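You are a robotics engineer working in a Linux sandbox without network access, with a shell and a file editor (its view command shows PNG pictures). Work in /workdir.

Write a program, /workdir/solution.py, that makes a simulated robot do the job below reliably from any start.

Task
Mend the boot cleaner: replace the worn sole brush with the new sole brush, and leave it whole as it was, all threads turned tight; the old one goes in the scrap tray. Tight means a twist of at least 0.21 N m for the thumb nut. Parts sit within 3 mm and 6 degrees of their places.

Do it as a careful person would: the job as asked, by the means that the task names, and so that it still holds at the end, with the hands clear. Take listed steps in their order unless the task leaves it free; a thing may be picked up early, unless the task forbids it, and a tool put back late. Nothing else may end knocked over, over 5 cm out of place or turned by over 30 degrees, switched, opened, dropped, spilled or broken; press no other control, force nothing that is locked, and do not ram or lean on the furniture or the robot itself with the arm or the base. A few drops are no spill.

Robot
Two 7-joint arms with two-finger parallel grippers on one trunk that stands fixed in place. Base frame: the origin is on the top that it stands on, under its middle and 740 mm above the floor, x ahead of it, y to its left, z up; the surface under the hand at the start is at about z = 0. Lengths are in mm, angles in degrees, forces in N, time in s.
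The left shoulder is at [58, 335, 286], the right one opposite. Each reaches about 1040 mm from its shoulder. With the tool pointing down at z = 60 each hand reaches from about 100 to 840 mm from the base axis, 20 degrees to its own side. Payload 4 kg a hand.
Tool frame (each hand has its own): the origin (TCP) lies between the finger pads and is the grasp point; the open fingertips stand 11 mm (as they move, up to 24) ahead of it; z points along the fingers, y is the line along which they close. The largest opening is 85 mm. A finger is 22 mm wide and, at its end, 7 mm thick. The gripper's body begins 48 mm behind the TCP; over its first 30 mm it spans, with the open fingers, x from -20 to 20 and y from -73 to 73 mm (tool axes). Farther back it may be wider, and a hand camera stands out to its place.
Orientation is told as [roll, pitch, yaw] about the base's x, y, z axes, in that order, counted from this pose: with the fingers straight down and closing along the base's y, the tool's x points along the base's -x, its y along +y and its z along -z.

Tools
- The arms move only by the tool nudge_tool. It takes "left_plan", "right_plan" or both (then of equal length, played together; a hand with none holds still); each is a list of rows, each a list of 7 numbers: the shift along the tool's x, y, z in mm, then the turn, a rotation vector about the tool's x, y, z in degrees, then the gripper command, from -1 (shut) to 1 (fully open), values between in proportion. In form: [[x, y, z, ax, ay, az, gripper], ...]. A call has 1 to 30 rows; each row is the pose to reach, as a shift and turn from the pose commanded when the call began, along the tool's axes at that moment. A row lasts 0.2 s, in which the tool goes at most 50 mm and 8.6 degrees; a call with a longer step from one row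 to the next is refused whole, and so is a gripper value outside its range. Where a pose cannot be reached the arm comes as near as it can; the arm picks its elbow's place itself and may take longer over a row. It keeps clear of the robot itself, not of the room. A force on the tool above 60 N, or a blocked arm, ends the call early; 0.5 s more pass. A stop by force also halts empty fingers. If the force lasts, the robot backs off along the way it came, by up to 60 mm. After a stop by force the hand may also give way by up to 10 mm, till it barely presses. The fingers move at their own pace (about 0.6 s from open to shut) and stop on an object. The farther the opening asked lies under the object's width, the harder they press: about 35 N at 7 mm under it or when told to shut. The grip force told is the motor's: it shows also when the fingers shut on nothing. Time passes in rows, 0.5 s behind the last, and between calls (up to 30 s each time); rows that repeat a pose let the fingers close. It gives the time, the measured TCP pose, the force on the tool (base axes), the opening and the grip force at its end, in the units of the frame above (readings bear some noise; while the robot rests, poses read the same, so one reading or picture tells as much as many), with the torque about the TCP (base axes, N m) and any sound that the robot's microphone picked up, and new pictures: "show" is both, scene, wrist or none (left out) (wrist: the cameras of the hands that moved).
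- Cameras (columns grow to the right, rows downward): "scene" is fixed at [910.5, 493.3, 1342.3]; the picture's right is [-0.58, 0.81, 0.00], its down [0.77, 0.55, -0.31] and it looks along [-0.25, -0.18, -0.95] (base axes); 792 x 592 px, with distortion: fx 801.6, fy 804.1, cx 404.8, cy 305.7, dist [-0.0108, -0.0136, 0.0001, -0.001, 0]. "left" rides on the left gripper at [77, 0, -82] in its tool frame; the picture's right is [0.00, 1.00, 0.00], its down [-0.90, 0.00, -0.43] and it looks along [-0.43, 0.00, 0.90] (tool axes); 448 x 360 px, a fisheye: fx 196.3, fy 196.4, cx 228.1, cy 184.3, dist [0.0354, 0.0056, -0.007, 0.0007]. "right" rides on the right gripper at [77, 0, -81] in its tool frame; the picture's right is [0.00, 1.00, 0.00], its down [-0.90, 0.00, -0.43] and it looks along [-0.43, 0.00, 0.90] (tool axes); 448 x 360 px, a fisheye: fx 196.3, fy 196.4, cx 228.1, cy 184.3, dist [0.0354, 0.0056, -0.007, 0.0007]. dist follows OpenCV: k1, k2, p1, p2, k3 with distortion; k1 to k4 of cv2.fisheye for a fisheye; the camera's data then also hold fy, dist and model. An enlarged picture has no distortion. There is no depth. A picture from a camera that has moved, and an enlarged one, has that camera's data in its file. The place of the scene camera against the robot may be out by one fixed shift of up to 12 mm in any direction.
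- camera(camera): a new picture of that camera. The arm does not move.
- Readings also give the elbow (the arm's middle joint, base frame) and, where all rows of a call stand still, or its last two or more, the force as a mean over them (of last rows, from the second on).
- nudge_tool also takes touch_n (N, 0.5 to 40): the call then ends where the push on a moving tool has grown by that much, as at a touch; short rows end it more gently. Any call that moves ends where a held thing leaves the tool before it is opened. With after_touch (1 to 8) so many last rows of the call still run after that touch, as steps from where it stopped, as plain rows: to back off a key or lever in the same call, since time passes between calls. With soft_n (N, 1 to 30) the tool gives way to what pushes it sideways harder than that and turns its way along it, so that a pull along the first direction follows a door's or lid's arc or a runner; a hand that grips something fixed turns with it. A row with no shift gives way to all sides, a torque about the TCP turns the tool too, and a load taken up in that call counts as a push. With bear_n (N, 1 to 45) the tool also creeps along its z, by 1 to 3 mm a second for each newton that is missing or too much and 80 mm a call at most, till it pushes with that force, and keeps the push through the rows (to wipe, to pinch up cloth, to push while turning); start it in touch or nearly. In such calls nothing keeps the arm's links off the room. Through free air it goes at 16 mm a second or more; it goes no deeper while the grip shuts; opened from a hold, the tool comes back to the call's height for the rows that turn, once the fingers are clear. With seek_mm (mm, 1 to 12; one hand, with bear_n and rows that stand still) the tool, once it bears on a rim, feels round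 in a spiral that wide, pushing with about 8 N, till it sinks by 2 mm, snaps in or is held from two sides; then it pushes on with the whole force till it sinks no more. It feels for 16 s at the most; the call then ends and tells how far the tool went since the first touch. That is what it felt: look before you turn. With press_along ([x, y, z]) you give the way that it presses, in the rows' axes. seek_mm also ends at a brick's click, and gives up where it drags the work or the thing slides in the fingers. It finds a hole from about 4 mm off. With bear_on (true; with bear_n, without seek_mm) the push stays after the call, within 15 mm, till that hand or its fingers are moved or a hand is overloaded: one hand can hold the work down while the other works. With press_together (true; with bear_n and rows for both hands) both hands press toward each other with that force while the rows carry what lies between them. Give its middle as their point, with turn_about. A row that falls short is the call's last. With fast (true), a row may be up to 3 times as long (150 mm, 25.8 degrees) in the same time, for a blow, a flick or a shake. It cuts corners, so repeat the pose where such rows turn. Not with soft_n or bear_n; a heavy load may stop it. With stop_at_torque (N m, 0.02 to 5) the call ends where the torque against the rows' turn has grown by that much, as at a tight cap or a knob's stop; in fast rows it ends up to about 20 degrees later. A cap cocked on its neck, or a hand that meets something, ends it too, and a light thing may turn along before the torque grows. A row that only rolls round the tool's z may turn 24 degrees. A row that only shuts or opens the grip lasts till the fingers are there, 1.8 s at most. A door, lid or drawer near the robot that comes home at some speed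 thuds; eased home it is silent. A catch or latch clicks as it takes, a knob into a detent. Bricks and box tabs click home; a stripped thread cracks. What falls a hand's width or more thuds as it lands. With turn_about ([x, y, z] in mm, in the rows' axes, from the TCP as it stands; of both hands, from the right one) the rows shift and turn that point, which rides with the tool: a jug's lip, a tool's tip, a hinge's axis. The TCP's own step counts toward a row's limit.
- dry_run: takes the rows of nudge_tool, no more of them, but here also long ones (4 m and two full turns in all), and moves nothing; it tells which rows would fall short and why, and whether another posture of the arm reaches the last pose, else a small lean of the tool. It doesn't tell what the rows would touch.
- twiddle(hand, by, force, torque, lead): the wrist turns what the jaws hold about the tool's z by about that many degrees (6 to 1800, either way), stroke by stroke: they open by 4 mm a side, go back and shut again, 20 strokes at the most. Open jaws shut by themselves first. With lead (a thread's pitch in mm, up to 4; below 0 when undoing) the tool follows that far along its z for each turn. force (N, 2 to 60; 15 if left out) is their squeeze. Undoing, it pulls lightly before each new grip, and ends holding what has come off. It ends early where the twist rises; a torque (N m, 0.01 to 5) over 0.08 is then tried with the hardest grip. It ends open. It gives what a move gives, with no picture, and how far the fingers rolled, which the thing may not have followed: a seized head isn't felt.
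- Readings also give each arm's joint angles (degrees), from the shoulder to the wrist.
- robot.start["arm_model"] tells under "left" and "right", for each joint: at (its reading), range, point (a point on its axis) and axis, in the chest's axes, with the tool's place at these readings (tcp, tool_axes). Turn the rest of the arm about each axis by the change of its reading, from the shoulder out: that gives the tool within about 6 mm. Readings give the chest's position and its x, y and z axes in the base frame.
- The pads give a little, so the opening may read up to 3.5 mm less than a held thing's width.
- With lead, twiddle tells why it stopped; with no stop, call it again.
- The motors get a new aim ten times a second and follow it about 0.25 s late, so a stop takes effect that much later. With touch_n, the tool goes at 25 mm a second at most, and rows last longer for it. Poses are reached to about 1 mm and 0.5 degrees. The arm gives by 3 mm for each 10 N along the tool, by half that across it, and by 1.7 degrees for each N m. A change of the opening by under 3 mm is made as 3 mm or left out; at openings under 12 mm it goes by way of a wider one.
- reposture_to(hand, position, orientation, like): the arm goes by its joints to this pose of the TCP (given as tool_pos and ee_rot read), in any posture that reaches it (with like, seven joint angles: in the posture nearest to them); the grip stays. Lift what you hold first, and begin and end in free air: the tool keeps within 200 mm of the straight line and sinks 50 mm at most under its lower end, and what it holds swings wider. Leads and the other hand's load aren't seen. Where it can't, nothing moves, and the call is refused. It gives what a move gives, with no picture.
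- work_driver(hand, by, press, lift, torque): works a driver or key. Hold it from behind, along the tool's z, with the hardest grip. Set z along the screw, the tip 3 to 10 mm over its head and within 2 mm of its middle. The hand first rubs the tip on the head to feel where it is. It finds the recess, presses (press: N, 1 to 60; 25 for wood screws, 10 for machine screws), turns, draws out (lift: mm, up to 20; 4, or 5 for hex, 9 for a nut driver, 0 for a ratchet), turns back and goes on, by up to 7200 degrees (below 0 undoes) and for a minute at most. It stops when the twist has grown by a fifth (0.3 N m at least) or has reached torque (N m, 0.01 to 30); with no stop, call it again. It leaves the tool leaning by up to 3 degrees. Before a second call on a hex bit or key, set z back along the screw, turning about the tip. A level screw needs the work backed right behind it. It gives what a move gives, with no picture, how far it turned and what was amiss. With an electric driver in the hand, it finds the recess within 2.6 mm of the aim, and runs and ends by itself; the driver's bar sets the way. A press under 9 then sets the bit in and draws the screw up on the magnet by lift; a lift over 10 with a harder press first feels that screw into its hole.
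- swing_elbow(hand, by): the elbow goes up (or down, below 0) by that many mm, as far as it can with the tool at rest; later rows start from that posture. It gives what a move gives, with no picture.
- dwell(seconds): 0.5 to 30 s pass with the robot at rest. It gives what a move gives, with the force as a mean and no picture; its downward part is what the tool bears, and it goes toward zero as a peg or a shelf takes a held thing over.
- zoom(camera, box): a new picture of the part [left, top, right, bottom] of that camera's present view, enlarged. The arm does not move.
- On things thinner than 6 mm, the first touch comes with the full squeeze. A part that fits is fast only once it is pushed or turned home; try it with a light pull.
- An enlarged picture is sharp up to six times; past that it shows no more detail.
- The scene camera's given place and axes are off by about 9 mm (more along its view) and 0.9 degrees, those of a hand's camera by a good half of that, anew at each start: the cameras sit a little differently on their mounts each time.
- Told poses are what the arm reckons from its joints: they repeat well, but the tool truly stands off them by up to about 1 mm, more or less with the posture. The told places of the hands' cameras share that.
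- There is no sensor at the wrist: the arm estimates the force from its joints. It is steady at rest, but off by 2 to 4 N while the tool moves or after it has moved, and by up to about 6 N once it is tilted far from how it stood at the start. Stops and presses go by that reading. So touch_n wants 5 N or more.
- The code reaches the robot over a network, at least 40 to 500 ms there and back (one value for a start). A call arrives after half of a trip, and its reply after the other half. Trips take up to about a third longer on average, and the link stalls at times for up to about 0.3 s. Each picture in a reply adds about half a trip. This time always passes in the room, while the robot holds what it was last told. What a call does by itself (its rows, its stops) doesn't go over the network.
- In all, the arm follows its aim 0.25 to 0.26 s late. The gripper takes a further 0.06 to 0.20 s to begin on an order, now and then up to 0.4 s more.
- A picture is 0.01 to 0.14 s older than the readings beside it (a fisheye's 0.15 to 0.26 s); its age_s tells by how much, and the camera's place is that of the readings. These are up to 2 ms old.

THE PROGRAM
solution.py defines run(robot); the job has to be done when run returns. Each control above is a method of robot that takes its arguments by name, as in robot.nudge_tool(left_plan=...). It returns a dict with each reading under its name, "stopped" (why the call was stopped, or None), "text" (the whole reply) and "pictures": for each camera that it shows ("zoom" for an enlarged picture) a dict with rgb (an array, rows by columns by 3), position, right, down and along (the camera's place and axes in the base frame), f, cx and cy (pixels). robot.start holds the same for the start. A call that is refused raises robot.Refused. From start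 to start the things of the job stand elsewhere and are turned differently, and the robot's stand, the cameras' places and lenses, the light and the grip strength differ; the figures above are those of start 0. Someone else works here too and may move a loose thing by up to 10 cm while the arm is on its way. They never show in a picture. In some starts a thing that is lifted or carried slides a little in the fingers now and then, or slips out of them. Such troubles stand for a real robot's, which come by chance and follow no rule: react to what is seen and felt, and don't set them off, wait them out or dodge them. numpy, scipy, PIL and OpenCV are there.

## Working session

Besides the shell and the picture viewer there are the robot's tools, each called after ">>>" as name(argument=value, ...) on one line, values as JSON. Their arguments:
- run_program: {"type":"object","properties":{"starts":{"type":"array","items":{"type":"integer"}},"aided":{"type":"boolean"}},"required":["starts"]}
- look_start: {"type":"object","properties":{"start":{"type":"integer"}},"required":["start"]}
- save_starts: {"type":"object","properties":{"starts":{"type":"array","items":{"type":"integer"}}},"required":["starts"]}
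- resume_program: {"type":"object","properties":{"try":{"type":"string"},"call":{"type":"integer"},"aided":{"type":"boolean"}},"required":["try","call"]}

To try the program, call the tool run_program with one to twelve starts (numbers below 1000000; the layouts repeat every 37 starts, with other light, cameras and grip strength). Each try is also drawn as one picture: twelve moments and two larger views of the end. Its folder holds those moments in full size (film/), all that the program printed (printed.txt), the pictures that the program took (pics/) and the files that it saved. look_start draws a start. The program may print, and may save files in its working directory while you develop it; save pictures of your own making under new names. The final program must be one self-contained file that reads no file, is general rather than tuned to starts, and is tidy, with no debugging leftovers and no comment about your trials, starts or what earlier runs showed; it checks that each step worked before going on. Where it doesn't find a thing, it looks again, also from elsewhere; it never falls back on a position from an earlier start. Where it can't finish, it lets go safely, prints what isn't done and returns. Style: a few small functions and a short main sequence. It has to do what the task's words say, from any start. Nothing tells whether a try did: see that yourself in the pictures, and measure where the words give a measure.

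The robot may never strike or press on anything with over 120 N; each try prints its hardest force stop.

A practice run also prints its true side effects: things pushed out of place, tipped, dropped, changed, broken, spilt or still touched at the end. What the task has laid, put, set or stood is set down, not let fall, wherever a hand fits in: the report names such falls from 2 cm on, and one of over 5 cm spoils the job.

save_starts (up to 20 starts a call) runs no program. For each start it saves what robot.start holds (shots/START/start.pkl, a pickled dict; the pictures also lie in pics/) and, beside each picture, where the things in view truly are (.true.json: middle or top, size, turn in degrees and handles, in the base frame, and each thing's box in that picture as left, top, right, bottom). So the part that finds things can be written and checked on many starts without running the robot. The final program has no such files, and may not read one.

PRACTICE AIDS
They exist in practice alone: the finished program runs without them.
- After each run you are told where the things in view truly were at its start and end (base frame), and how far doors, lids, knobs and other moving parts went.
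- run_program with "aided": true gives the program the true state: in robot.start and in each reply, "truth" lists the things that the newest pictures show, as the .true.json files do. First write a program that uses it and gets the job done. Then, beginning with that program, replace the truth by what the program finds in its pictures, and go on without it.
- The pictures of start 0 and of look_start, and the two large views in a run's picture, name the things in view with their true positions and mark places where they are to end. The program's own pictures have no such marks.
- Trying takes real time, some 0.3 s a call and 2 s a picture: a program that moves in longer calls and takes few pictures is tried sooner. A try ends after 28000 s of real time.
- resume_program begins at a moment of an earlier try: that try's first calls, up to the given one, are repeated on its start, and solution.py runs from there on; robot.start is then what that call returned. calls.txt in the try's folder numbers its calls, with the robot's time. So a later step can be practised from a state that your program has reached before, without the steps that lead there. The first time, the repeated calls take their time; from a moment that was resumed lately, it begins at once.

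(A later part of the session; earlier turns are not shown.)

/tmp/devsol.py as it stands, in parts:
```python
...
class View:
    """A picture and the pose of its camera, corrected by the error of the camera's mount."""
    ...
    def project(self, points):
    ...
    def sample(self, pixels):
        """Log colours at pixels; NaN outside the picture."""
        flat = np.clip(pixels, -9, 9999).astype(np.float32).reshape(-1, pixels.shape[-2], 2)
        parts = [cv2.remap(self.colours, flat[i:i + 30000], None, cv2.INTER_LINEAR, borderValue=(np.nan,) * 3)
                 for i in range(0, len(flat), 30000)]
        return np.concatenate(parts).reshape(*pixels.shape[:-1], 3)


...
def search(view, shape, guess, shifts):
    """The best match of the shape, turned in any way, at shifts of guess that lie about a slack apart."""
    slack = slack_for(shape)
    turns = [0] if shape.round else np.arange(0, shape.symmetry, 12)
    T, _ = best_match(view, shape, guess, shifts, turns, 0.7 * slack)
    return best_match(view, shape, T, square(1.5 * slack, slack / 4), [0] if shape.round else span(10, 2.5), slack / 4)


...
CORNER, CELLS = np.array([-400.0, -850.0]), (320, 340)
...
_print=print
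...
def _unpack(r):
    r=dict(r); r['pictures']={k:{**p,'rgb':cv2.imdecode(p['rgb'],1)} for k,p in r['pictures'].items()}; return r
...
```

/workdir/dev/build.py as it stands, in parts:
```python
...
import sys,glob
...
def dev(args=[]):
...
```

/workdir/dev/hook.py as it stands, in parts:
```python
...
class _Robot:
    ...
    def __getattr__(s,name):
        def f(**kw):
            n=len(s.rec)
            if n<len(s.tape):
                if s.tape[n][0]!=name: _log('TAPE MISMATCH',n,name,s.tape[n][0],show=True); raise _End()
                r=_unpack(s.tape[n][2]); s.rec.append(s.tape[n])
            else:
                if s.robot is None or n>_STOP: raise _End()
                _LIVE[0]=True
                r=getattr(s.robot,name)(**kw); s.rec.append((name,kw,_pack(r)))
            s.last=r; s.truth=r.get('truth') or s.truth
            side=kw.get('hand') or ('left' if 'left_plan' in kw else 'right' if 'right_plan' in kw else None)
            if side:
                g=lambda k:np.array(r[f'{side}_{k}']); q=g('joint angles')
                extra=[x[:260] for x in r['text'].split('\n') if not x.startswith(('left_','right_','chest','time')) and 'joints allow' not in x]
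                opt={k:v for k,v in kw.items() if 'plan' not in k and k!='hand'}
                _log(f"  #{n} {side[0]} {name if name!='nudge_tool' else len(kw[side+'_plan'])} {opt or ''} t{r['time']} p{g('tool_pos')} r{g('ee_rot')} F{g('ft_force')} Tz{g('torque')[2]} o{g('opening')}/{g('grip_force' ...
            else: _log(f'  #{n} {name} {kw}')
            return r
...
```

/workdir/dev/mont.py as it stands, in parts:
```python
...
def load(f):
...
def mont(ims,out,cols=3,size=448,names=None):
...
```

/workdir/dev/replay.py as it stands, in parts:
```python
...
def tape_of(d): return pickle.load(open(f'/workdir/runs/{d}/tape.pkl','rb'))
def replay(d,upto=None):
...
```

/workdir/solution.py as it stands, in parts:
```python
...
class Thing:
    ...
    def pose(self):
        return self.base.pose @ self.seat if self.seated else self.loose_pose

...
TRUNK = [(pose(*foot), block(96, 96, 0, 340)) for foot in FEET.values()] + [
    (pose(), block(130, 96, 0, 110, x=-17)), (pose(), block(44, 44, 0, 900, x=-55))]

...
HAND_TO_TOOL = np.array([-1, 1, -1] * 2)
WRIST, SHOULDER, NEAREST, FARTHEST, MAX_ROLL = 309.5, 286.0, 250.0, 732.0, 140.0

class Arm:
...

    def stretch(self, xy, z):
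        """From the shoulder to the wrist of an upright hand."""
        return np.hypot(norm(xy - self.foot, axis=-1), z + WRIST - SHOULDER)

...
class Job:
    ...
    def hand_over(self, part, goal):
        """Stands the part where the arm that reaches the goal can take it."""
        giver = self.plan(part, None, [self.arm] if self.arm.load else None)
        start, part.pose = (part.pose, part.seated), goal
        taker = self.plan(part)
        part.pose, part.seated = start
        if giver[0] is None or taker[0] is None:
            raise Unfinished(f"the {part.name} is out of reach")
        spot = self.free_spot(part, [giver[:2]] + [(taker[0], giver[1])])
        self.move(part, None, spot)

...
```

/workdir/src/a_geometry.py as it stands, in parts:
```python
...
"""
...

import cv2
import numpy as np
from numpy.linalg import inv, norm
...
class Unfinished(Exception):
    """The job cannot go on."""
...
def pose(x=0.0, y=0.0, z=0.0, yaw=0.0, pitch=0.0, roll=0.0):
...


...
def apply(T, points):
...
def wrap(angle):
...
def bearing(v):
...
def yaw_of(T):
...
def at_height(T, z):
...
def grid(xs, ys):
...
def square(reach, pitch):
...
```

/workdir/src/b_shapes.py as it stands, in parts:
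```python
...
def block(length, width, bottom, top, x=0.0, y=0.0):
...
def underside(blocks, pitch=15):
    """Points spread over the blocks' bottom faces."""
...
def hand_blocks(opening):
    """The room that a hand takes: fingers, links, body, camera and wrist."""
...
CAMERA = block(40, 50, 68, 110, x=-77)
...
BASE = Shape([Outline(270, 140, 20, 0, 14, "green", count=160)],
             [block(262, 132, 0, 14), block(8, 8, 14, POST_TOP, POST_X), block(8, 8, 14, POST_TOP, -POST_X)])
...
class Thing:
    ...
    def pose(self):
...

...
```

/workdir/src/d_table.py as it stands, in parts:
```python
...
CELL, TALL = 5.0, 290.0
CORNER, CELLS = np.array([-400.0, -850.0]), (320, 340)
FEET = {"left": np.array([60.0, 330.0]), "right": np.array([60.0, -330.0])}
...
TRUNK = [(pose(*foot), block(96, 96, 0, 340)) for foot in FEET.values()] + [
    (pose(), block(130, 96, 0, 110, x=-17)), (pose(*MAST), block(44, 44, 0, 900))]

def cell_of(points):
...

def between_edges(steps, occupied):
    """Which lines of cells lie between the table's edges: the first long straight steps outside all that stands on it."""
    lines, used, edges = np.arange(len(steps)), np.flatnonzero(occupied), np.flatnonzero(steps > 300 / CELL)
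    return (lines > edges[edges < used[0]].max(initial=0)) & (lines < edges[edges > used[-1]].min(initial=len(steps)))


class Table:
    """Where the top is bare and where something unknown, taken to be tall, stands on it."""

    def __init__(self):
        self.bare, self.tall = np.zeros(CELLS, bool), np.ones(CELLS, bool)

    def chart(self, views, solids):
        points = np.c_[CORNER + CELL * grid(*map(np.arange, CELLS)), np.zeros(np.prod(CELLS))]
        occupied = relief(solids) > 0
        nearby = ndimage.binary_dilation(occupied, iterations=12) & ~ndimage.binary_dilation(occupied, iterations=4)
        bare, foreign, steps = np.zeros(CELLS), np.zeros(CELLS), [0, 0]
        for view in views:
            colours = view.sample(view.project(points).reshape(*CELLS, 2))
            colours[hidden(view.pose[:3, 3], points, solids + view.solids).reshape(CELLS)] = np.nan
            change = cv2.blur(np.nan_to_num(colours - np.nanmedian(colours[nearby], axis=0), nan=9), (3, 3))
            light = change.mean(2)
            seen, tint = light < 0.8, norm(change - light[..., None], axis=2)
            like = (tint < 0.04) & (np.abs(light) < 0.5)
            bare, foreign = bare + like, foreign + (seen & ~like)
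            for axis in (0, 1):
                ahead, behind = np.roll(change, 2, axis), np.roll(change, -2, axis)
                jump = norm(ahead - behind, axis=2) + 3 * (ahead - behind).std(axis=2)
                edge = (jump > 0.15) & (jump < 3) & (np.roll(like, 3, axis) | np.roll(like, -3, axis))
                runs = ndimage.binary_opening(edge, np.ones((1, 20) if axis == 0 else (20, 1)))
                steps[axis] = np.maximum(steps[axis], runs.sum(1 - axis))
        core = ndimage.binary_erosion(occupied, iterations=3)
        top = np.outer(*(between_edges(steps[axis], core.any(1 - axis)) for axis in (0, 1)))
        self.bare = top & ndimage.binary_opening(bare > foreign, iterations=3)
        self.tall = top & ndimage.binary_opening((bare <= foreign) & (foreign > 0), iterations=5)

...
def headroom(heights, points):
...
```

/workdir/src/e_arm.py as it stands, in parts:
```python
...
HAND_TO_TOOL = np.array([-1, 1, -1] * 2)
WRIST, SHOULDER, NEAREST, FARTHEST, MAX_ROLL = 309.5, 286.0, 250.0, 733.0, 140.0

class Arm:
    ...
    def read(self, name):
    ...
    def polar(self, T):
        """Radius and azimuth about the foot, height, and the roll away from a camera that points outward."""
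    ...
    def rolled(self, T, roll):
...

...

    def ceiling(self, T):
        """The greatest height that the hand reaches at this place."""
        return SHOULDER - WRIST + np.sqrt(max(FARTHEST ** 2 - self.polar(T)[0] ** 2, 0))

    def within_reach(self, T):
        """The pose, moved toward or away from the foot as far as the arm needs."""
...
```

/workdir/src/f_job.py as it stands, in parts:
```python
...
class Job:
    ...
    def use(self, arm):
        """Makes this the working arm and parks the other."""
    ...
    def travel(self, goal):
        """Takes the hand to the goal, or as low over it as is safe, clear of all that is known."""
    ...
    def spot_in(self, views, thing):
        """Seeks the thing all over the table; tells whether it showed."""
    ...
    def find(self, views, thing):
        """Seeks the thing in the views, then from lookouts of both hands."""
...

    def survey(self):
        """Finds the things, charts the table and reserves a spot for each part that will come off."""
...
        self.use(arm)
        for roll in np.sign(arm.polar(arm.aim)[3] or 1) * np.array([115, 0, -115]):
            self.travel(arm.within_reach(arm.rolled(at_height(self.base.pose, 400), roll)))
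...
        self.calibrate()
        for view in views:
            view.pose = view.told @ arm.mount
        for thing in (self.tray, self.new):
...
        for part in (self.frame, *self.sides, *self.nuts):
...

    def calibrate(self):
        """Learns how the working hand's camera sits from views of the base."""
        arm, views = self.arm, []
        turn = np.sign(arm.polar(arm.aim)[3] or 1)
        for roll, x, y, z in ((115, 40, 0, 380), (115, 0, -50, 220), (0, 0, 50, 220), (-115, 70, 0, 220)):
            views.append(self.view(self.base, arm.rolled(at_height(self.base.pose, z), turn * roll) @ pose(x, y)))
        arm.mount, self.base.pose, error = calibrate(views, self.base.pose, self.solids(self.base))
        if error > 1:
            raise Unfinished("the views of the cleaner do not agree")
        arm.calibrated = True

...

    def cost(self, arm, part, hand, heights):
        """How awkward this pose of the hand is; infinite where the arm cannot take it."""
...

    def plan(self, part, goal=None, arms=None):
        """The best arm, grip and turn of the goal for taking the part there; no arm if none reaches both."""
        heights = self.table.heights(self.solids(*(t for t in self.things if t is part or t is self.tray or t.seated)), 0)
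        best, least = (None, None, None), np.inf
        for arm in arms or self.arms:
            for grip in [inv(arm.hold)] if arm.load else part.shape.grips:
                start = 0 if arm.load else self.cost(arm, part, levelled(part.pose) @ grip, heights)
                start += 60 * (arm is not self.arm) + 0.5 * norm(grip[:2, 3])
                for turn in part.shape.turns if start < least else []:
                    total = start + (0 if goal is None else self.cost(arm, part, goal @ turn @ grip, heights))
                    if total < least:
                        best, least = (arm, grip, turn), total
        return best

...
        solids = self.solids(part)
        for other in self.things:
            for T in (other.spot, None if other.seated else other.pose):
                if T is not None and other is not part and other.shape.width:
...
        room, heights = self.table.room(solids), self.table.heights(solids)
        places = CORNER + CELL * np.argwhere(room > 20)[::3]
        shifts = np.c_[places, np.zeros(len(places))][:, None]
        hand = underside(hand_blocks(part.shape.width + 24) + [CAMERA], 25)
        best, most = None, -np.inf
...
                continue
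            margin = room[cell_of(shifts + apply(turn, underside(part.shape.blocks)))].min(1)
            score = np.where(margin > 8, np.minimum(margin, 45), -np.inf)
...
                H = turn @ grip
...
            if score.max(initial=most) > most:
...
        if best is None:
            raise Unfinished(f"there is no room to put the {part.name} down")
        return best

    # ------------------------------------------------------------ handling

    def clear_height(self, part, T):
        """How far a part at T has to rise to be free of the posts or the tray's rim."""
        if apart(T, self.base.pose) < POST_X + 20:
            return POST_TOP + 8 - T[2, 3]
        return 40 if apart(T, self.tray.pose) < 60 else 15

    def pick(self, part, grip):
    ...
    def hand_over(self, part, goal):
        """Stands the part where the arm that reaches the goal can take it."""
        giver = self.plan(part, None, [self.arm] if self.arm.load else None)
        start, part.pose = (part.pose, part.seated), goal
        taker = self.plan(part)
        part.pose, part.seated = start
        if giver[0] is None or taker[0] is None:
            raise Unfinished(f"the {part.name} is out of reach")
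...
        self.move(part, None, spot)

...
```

View /tmp/m.png

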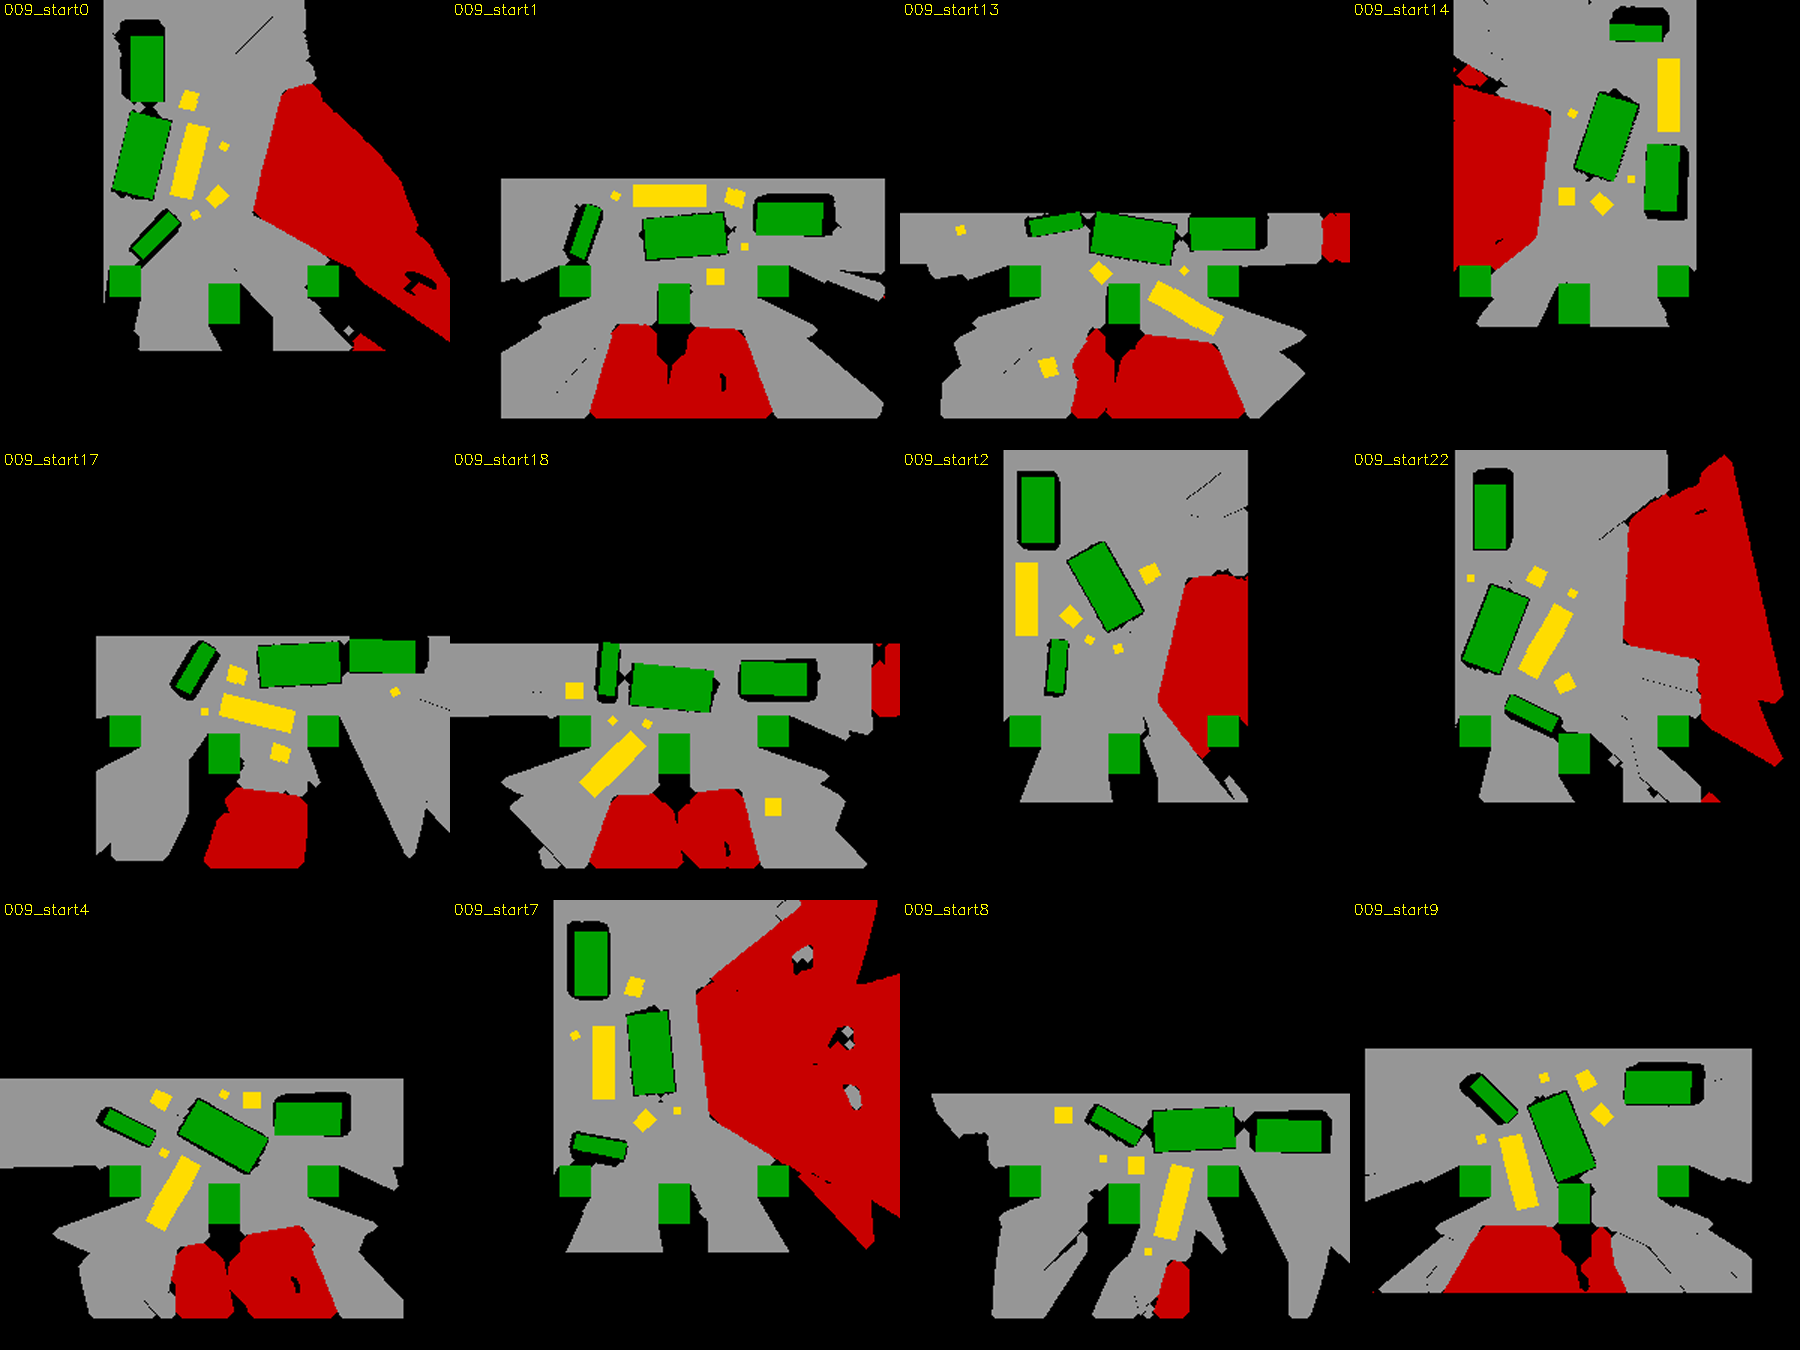

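```bash
cd /workdir; python3 - <<'E'
s=open('src/f_job.py').read()
old=s[s.index("    def survey(self):"):s.index("    def calibrate(self):")]
new='''    def survey(self):
        """Finds the things, charts the table and reserves a spot for each part that will come off."""
        first = [View(picture) for picture in self.robot.start["pictures"].values()]
        self.find(first, self.base)
        arm, views = min(self.arms, key=lambda arm: abs(arm.polar(self.base.pose)[0] - 470)), []
        self.use(arm)
        for roll in np.sign(arm.polar(arm.aim)[3] or 1) * np.array([115, 0, -115]):
            self.travel(arm.within_reach(arm.rolled(at_height(self.base.pose, 400), roll)))
            views.append(arm.view())
        self.base.pose = search(views[1], BASE, self.base.pose, square(60, 14))[0]
        self.calibrate()
        for view in views:
            view.pose = view.told @ arm.mount
        for thing in (self.tray, self.new):
            if not self.spot_in(views, thing):
                self.find(first, thing)
        self.table.chart(views, self.solids())
        for part in (self.frame, *self.sides, *self.nuts):
            part.spot = self.free_spot(part, [[self.plan(part, None, [arm])[:2]] for arm in self.arms])

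'''
s=s.replace(old,new)
s=s.replace('''        for roll, x, y, z in ((115, 40, 0, 380), (115, 0, -50, 220), (0, 0, 50, 220), (-115, 70, 0, 220)):
            views.append(self.view(self.base, arm.rolled(at_height(self.base.pose, z), turn * roll) @ pose(x, y)))
''','''        for roll, x, y, z in ((115, 40, 0, 380), (115, 0, -50, 220), (0, 0, 50, 220), (-115, 70, 0, 220)):
            views.append(self.view(self.base, arm.rolled(at_height(self.base.pose, z), turn * roll) @ pose(x, y)))
''')
s=s.replace('''        self.base.pose = search(views[1], BASE, self.base.pose, square(60, 14))[0]
        self.calibrate()
''','''        self.base.pose = search(views[1], BASE, self.base.pose, square(60, 14))[0]
        self.table.chart(views, self.solids())
        self.calibrate()
''')
old=s[s.index("    def free_spot("):s.index("    # ------------------------------------------------------------ handling")]
new='''    def free_spot(self, part, teams):
        """A roomy place near the cleaner where all of one team, each an arm with its grip, can stand the part."""
        solids = self.solids(part)
        for other in self.things:
            for T in (other.spot, None if other.seated else other.pose):
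                if T is not None and other is not part and other.shape.width:
                    solids += [(T, box) for box in other.shape.blocks + [block(40, other.shape.width + 70, 0, 1)]]
        room, heights = self.table.room(solids), self.table.heights(solids)
        places = CORNER + CELL * np.argwhere(room > 20)[::3]
        shifts = np.c_[places, np.zeros(len(places))][:, None]
        hand = underside(hand_blocks(part.shape.width + 24) + [CAMERA], 25)
        best, most = None, -np.inf
        for turn, team in product([pose(yaw=yaw) for yaw in range(0, 360, 15)], teams):
            if any(arm is None for arm, _ in team):
                continue
            margin = room[cell_of(shifts + apply(turn, underside(part.shape.blocks)))].min(1)
            score = np.where(margin > 8, np.minimum(margin, 45), -np.inf)
            score -= 0.06 * norm(places - self.base.pose[:2, 3], axis=1)
            for arm, grip in team:
                H = turn @ grip
                score -= 0.2 * arm.strain(places + H[:2, 3], H[2, 3], yaw_of(H)) + 15 * (arm is not self.arm)
                score[headroom(heights, shifts + apply(H, hand)) < -1] = -np.inf
            if score.max(initial=most) > most:
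                best, most = pose(*places[score.argmax()]) @ turn, score.max()
        if best is None:
            raise Unfinished(f"there is no room to put the {part.name} down")
        return best

'''
s=s.replace(old,new)
old=s[s.index("    def cost(self"):s.index("    def plan(self")]
new='''    def cost(self, arm, part, hand, heights):
        """How awkward this pose of the hand is; infinite where the arm cannot take it."""
        fingers = underside(hand_blocks(part.shape.width + 12) + [CAMERA])
        squeeze = max(0, -headroom(heights, apply(hand, fingers)))
        return 10 * squeeze + arm.strain(hand[:2, 3], hand[2, 3], yaw_of(hand))

'''
s=s.replace(old,new)
s=s.replace("spot = self.free_spot(part, [giver[:2]] + [(taker[0], giver[1])])","spot = self.free_spot(part, [[giver[:2], (taker[0], giver[1])]])")
open('src/f_job.py','w').write(s)

s=open('src/e_arm.py').read()
old=s[s.index("    def stretch("):s.index("    def ceiling(")]
new='''    def strain(self, xy, z, yaw):
        """How awkward it is to work with an upright hand at these places; infinite where the arm cannot."""
        out, to_mast = xy - self.foot, MAST - self.foot
        radius, roll = norm(out, axis=-1), np.abs(wrap(yaw - bearing(out.T) - 180))
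        low, high = (np.hypot(radius, z + lift + WRIST - SHOULDER) for lift in (0, 130))
        past_mast = norm(np.clip(out @ to_mast / radius ** 2, 0, 1)[..., None] * out - to_mast, axis=-1)
        able = (low > NEAREST) & (high < FARTHEST) & (roll < MAX_ROLL) & (past_mast > 85) & (xy[..., 0] > -30)
        strain = 0.15 * roll + np.maximum(0, 290 - low) + np.maximum(0, high - 690) + np.maximum(0, 140 - past_mast)
        return np.where(able, strain, np.inf)

'''
s=s.replace(old,new)
s=s.replace("250.0, 732.0","250.0, 733.0")
open('src/e_arm.py','w').write(s)

s=open('src/d_table.py').read()
s=s.replace('''TRUNK = [''','''MAST = np.array([-55.0, 0.0])
TRUNK = [''').replace("(pose(), block(44, 44, 0, 900, x=-55))","(pose(*MAST), block(44, 44, 0, 900))")
open('src/d_table.py','w').write(s)
s=open('src/a_geometry.py').read()
s=s.replace('import cv2\n','from itertools import product\n\nimport cv2\n')
open('src/a_geometry.py','w').write(s)
s=open('src/b_shapes.py').read()
s=s.replace("return self.base.pose @ self.seat if self.seated else self.loose_pose","return self.base.pose @ self.seat if self.seated and self.base.pose is not None else self.loose_pose")
open('src/b_shapes.py','w').write(s)
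E
cat > /tmp/t4.py <<'E'
exec(open('/workdir/dev/replay.py').read())
import multiprocessing as mp
def f(d):
    j=replay(d,18); _print(d,[l for l in _LOG if l.startswith(('>>','Trace'))],[ (j.plan(p,p.spot)[0] or j.arm).side[0] for p in (j.frame,*j.sides,*j.nuts) if p.spot is not None],file=sys.stderr); return chart(j)
ds=sys.argv[1:]
with mp.Pool(2) as p: ims=p.map(f,ds)
mont([i[40:,20:-20] for i in ims],'/tmp/m.png',4,380,ds)
E
python3 /tmp/t4.py $(cd runs; ls -d 009*) > /dev/null
```

```text
009_start13 [] []
009_start14 [] []
009_start2 [] []
009_start22 [] []
009_start4 [] []
009_start8 [] []
009_start9 [] []
multiprocessing.pool.RemoteTraceback: 
"""
Traceback (most recent call last):
  File "/tmp/t4.py", line 4, in f
    j=replay(d,18); _print(d,[l for l in _LOG if l.startswith(('>>','Trace'))],[ (j.plan(p,p.spot)[0] or j.arm).side[0] for p in (j.frame,*j.sides,*j.nuts) if p.spot is not None],file=sys.stderr); return chart(j)
  File "<string>", line 10, in replay
  File "/tmp/devsol.py", line 998, in run
    _log(f'calls {len(r.rec)-1} time {r.last["time"]} cpu {_time.process_time()-t0:.0f}',show=True)
                                      ~~~~~~^^^^^^^^
KeyError: 'time'
"""

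The above exception was the direct cause of the following exception:

Traceback (most recent call last):
  File "/tmp/t4.py", line 6, in <module>
    with mp.Pool(2) as p: ims=p.map(f,ds)
                              ~~~~~^^^^^^
KeyError: 'time'
```

View /tmp/m.png

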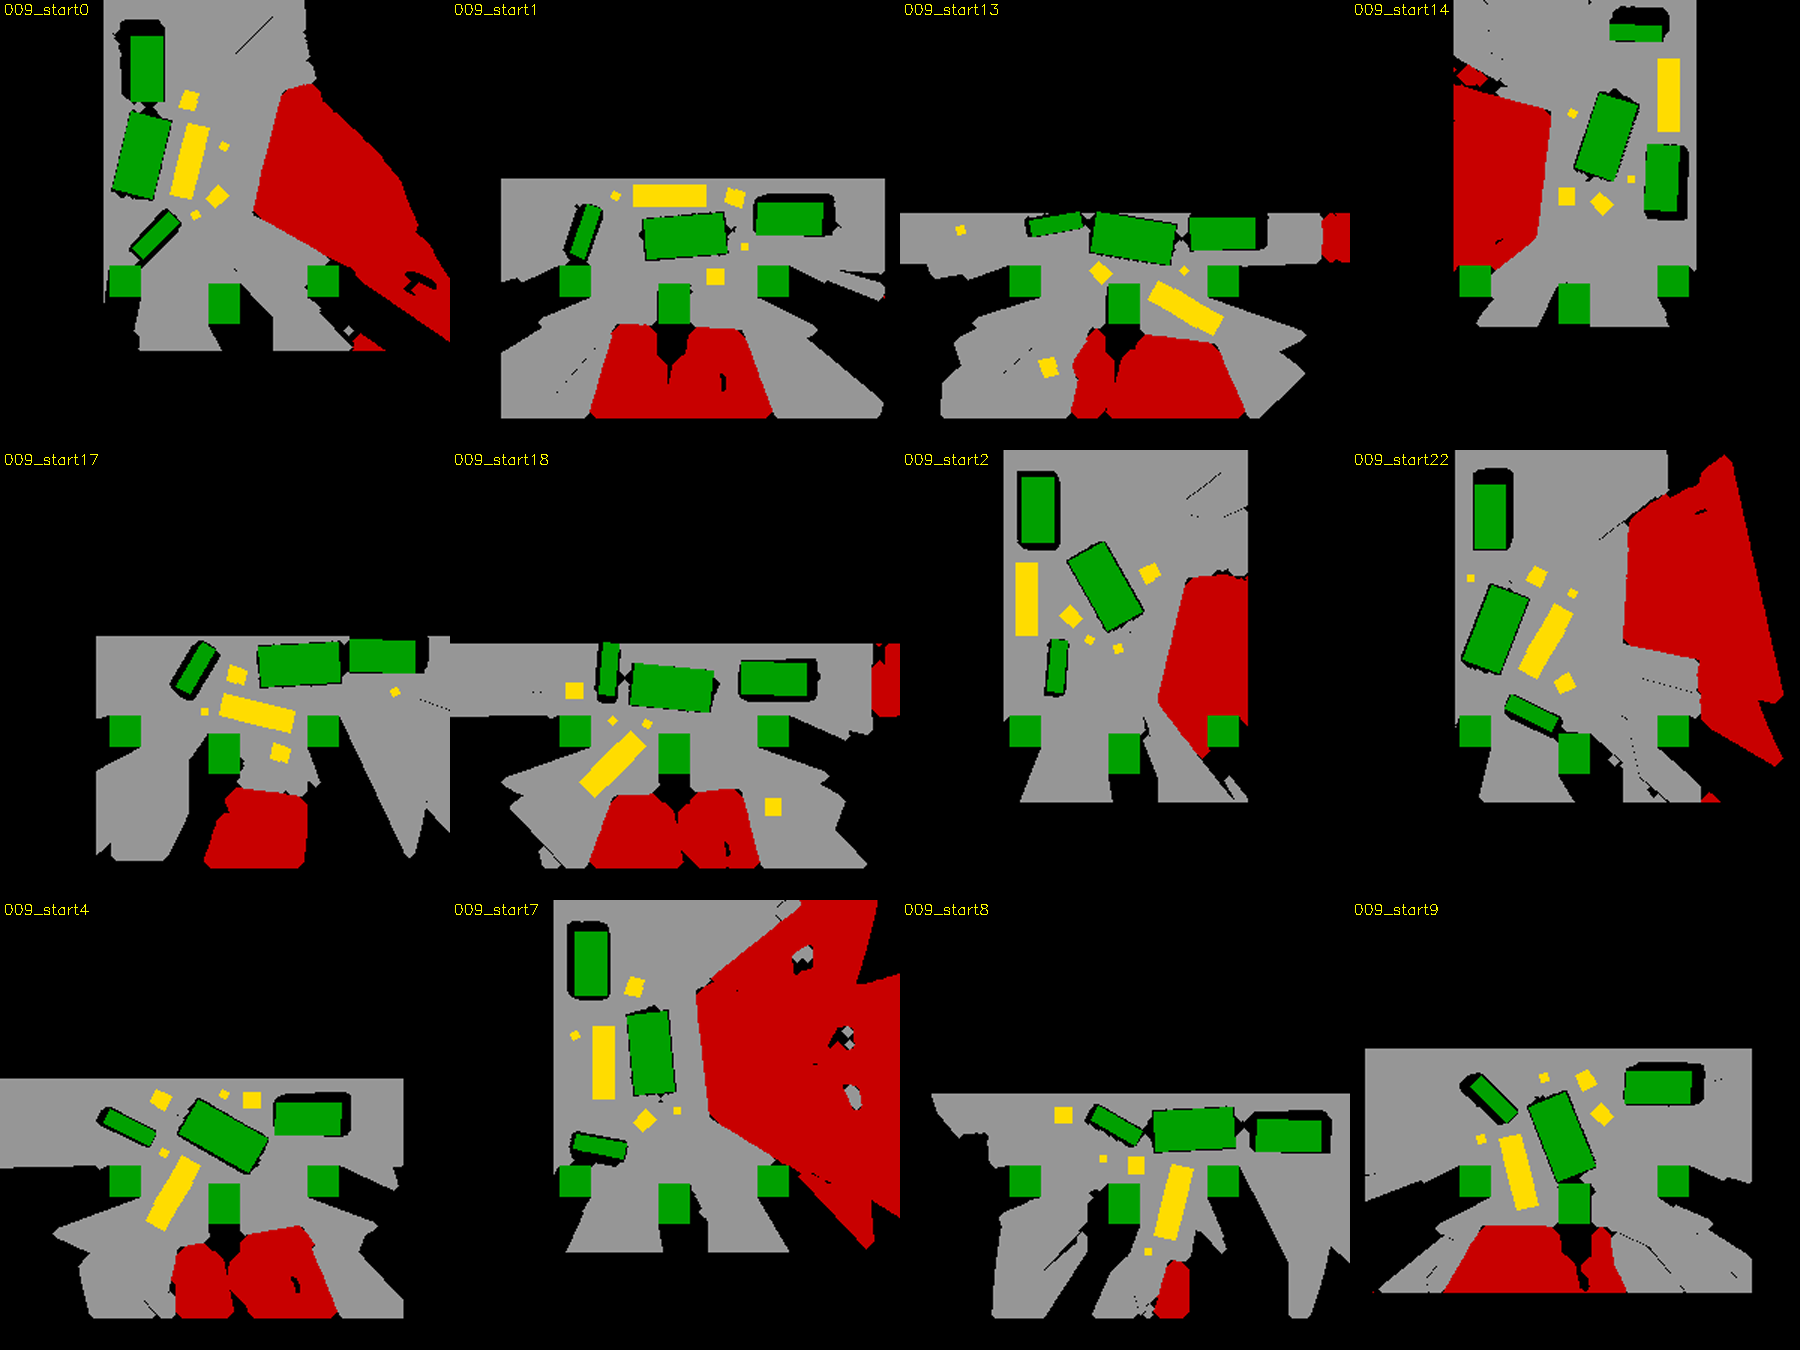

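```bash
cd /workdir; sed -i "s/s.last=r; s.truth/s.last=r if 'time' in r else s.last; s.truth/" dev/hook.py
sed -i 's/low, high = (np.hypot(radius, z + lift + WRIST - SHOULDER) for lift in (0, 130))/low, high = (np.hypot(radius, level + WRIST - SHOULDER) for level in (z, min(z + 120, 205)))/' src/e_arm.py
sed -i 's/j=replay(d,18)/j=replay(d)/' /tmp/t4.py; python3 /tmp/t4.py $(cd runs; ls -d 009*) > /dev/null
```

```text
009_start13 [] ['l', 'l', 'l', 'l', 'r']
009_start0 [] ['l', 'l', 'l', 'l', 'l']
009_start1 [] ['l', 'l', 'l', 'l', 'l']
009_start14 [] ['r', 'r', 'r', 'r', 'r']
009_start17 [] ['l', 'l', 'r', 'l', 'r']
009_start2 [] ['l', 'l', 'l', 'l', 'l']
009_start18 [] ['l', 'r', 'l', 'r', 'r']
009_start22 [] ['l', 'l', 'l', 'l', 'l']
009_start8 [] ['l', 'l', 'l', 'l', 'l']
009_start4 [] ['r', 'r', 'r', 'r', 'r']
009_start9 [] ['r', 'r', 'r', 'r', 'r']
009_start7 [] ['l', 'l', 'l', 'l', 'l']
```

View /tmp/m.png

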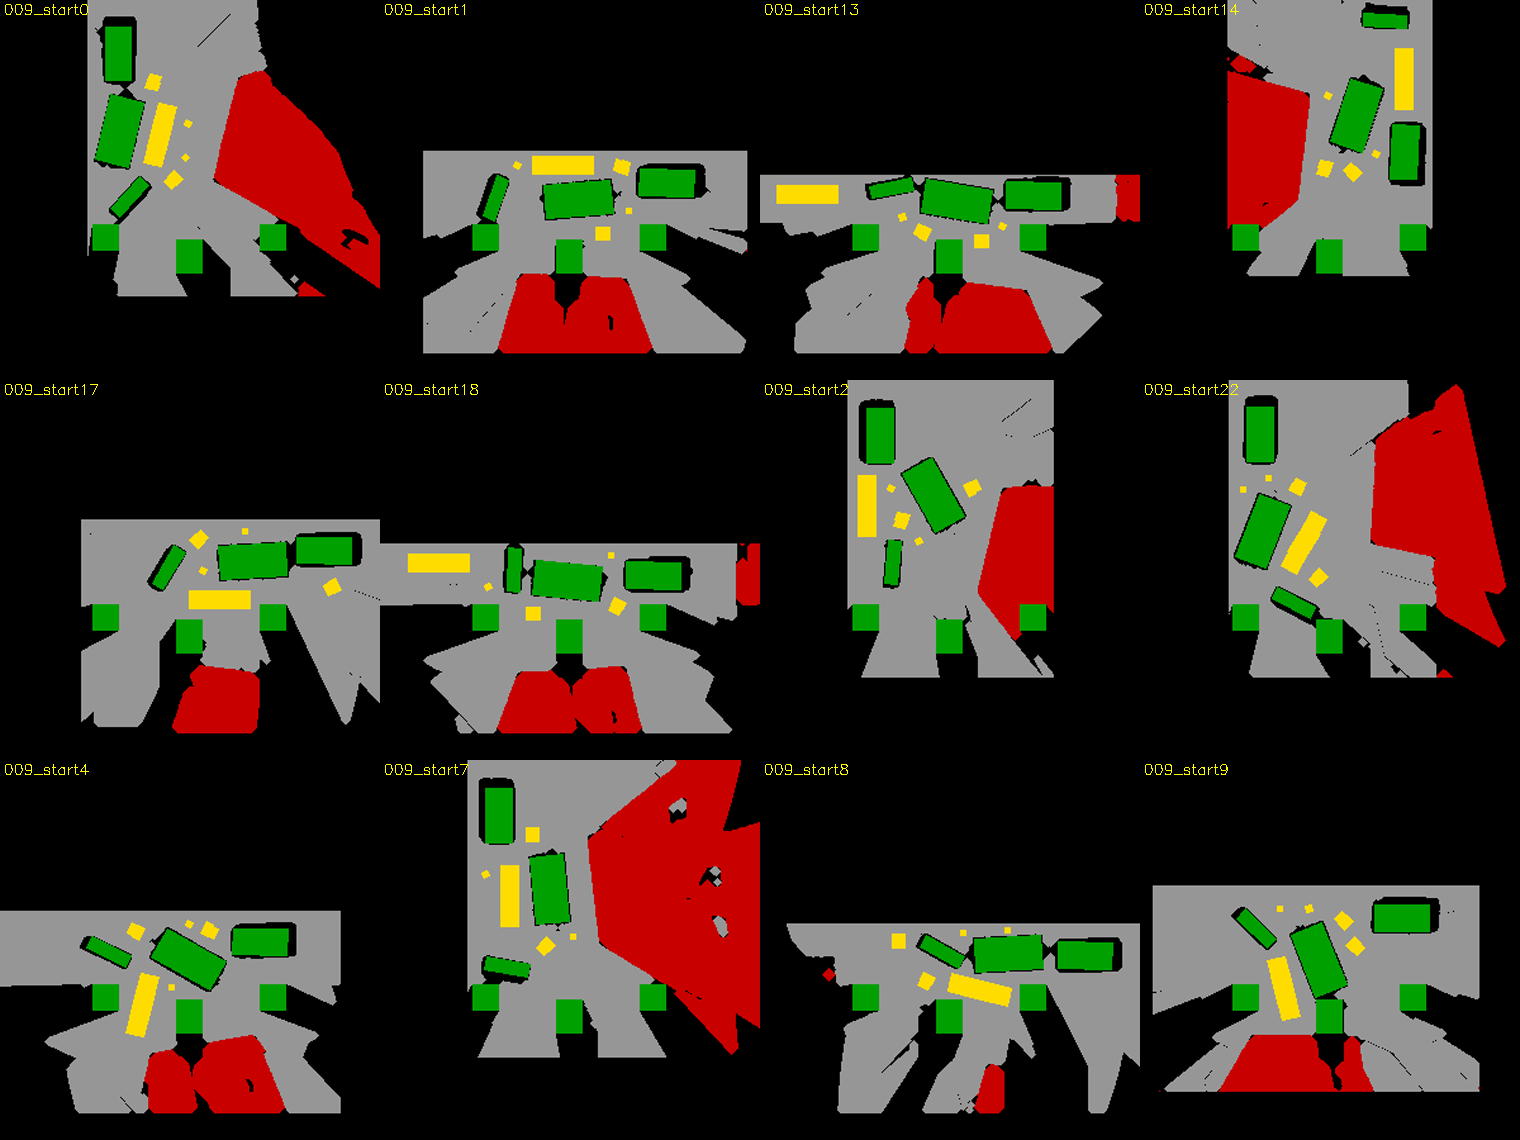

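```bash
cd /workdir; cat > /tmp/t5.py <<'E'
exec(open('/workdir/dev/replay.py').read())
points = np.c_[CORNER + CELL * grid(*map(np.arange, CELLS)), np.zeros(np.prod(CELLS))].reshape(*CELLS,3)
ims=[]
for d in sys.argv[1:]:
    t=tape_of(d); vs=[View(_unpack(x[2])['pictures'][x[1]['camera']]) for x in t if x[0]=='camera'][:3]+[View(_unpack(t[0][2])['pictures']['scene'])]
    for v in vs: ims.append(np.clip(np.nan_to_num(np.exp(v.sample(v.project(points)))-25),0,255).astype(np.uint8)[::-1,::-1,::-1][130:].copy())
cv2.imwrite('/tmp/m.png',cv2.resize(np.vstack([np.hstack(ims[i:i+4]) for i in range(0,len(ims),4)]),None,fx=1.2,fy=1.2))
E
python3 /tmp/t5.py 009_start13 009_start18 009_start4 009_start8
```

```text
(no output)
```

View /tmp/m.png

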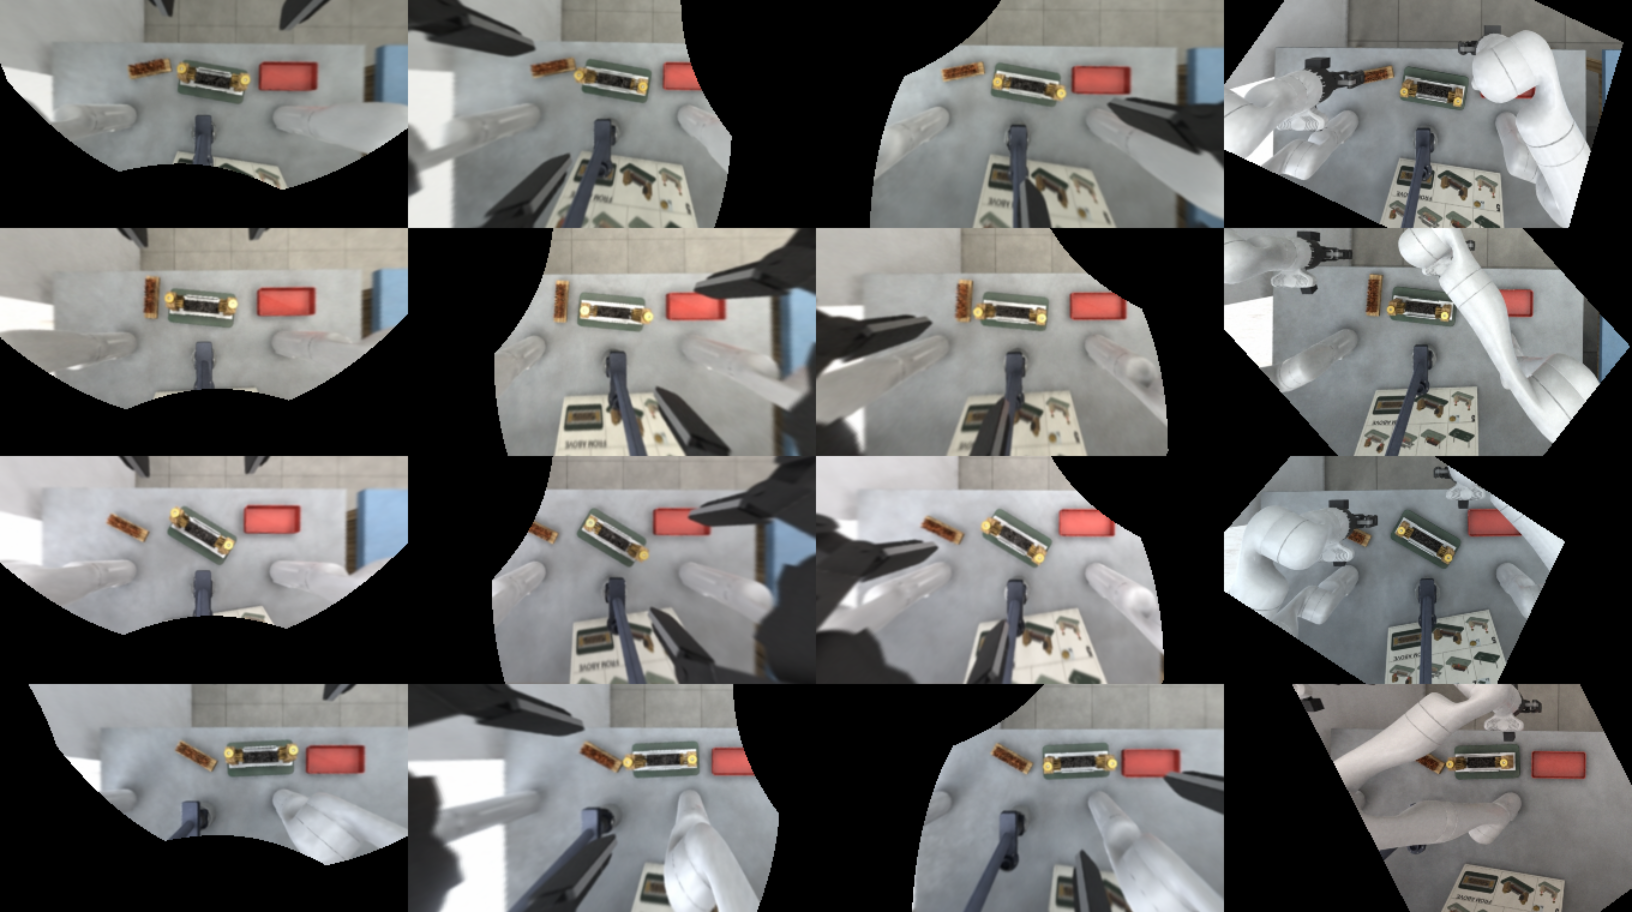

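```bash
cd /workdir; python3 - <<'E'
s=open('src/d_table.py').read()
old=s[s.index("def between_edges"):s.index("class Table")]
new='''def between_edges(steps, occupied):
    """Which lines of cells may be table and which surely are, given the long straight steps along them."""
    lines, used, edges = np.arange(len(steps)), np.flatnonzero(occupied), np.flatnonzero(steps > 300 / CELL)
    ends = np.array([edges[edges < used[0]].max(initial=0), edges[edges > used[-1]].min(initial=len(steps))])
    sure = np.where(np.abs(ends - used[[0, -1]]) < 200 / CELL, ends, used[[0, -1]])
    return [(lines > first) & (lines < last) for first, last in (ends, sure)]


'''
s=s.replace(old,new)
s=s.replace('''        top = np.outer(*(between_edges(steps[axis], core.any(1 - axis)) for axis in (0, 1)))
        self.bare = top & ndimage''','''        maybe, sure = map(np.outer, *(between_edges(steps[axis], core.any(1 - axis)) for axis in (0, 1)))
        self.bare = sure & ndimage''').replace("self.tall = top &","self.tall = maybe &")
open('src/d_table.py','w').write(s)
E
python3 /tmp/t4.py 009_start13 009_start18 009_start8 009_start4 > /dev/null; python3 dev/build.py
```

```text
009_start18 ['>> Not done: there is no room to put the keeper frame down.'] []
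009_start13 [] ['r', 'l', 'l', 'l', 'l']
009_start8 [] ['l', 'l', 'l', 'l', 'l']
009_start4 [] ['r', 'r', 'r', 'r', 'r']
```

View /tmp/m.png

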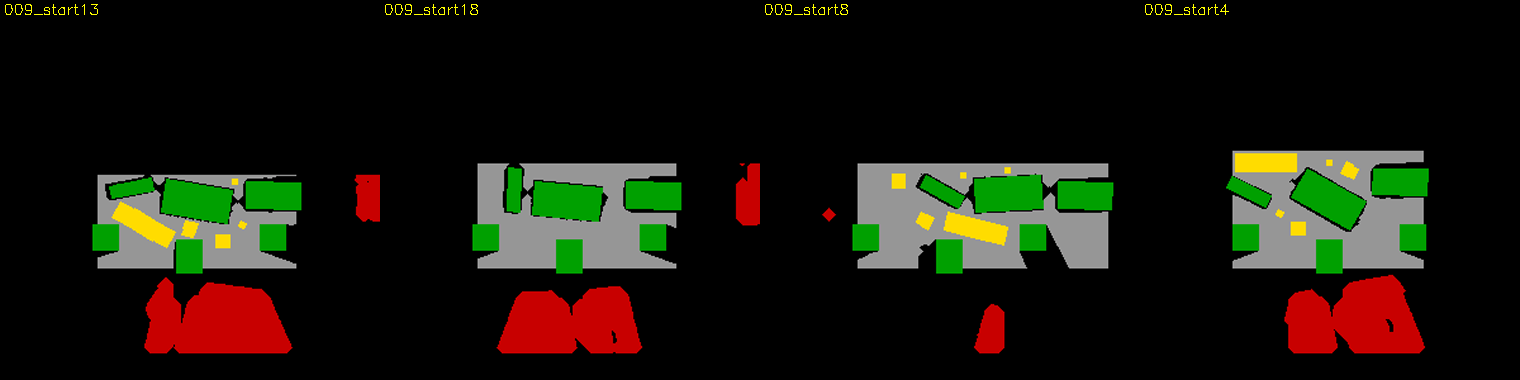

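```bash
cd /workdir; python3 - <<'E'
s=open('src/d_table.py').read()
s=s.replace('''        self.bare = sure & ndimage.binary_opening(bare > foreign, iterations=3)''','''        self.bare = maybe & ndimage.binary_opening(bare > foreign, iterations=3)
        self.firm = ndimage.binary_erosion(sure, iterations=6)''')
s=s.replace('''        self.bare, self.tall = np.zeros(CELLS, bool), np.ones(CELLS, bool)''','''        self.bare = self.firm = np.zeros(CELLS, bool)
        self.tall = ~self.bare''')
s=s.replace('"""Where the top is bare and where something unknown, taken to be tall, stands on it."""','"""Where the top looks bare, where it is firm (well inside its edges) and where something unknown stands."""')
open('src/d_table.py','w').write(s)
s=open('src/f_job.py').read()
s=s.replace("np.argwhere(room > 20)[::3]","np.argwhere(self.table.firm & (room > 20))[::2]")
open('src/f_job.py','w').write(s)
E
python3 /tmp/t4.py 009_start13 009_start18 009_start8 009_start4 > /dev/null; python3 dev/build.py
```

```text
009_start13 [] ['r', 'l', 'l', 'l', 'l']
009_start18 [] ['r', 'l', 'r', 'r', 'r']
009_start8 [] ['l', 'l', 'l', 'l', 'l']
009_start4 [] ['r', 'r', 'r', 'r', 'r']
```

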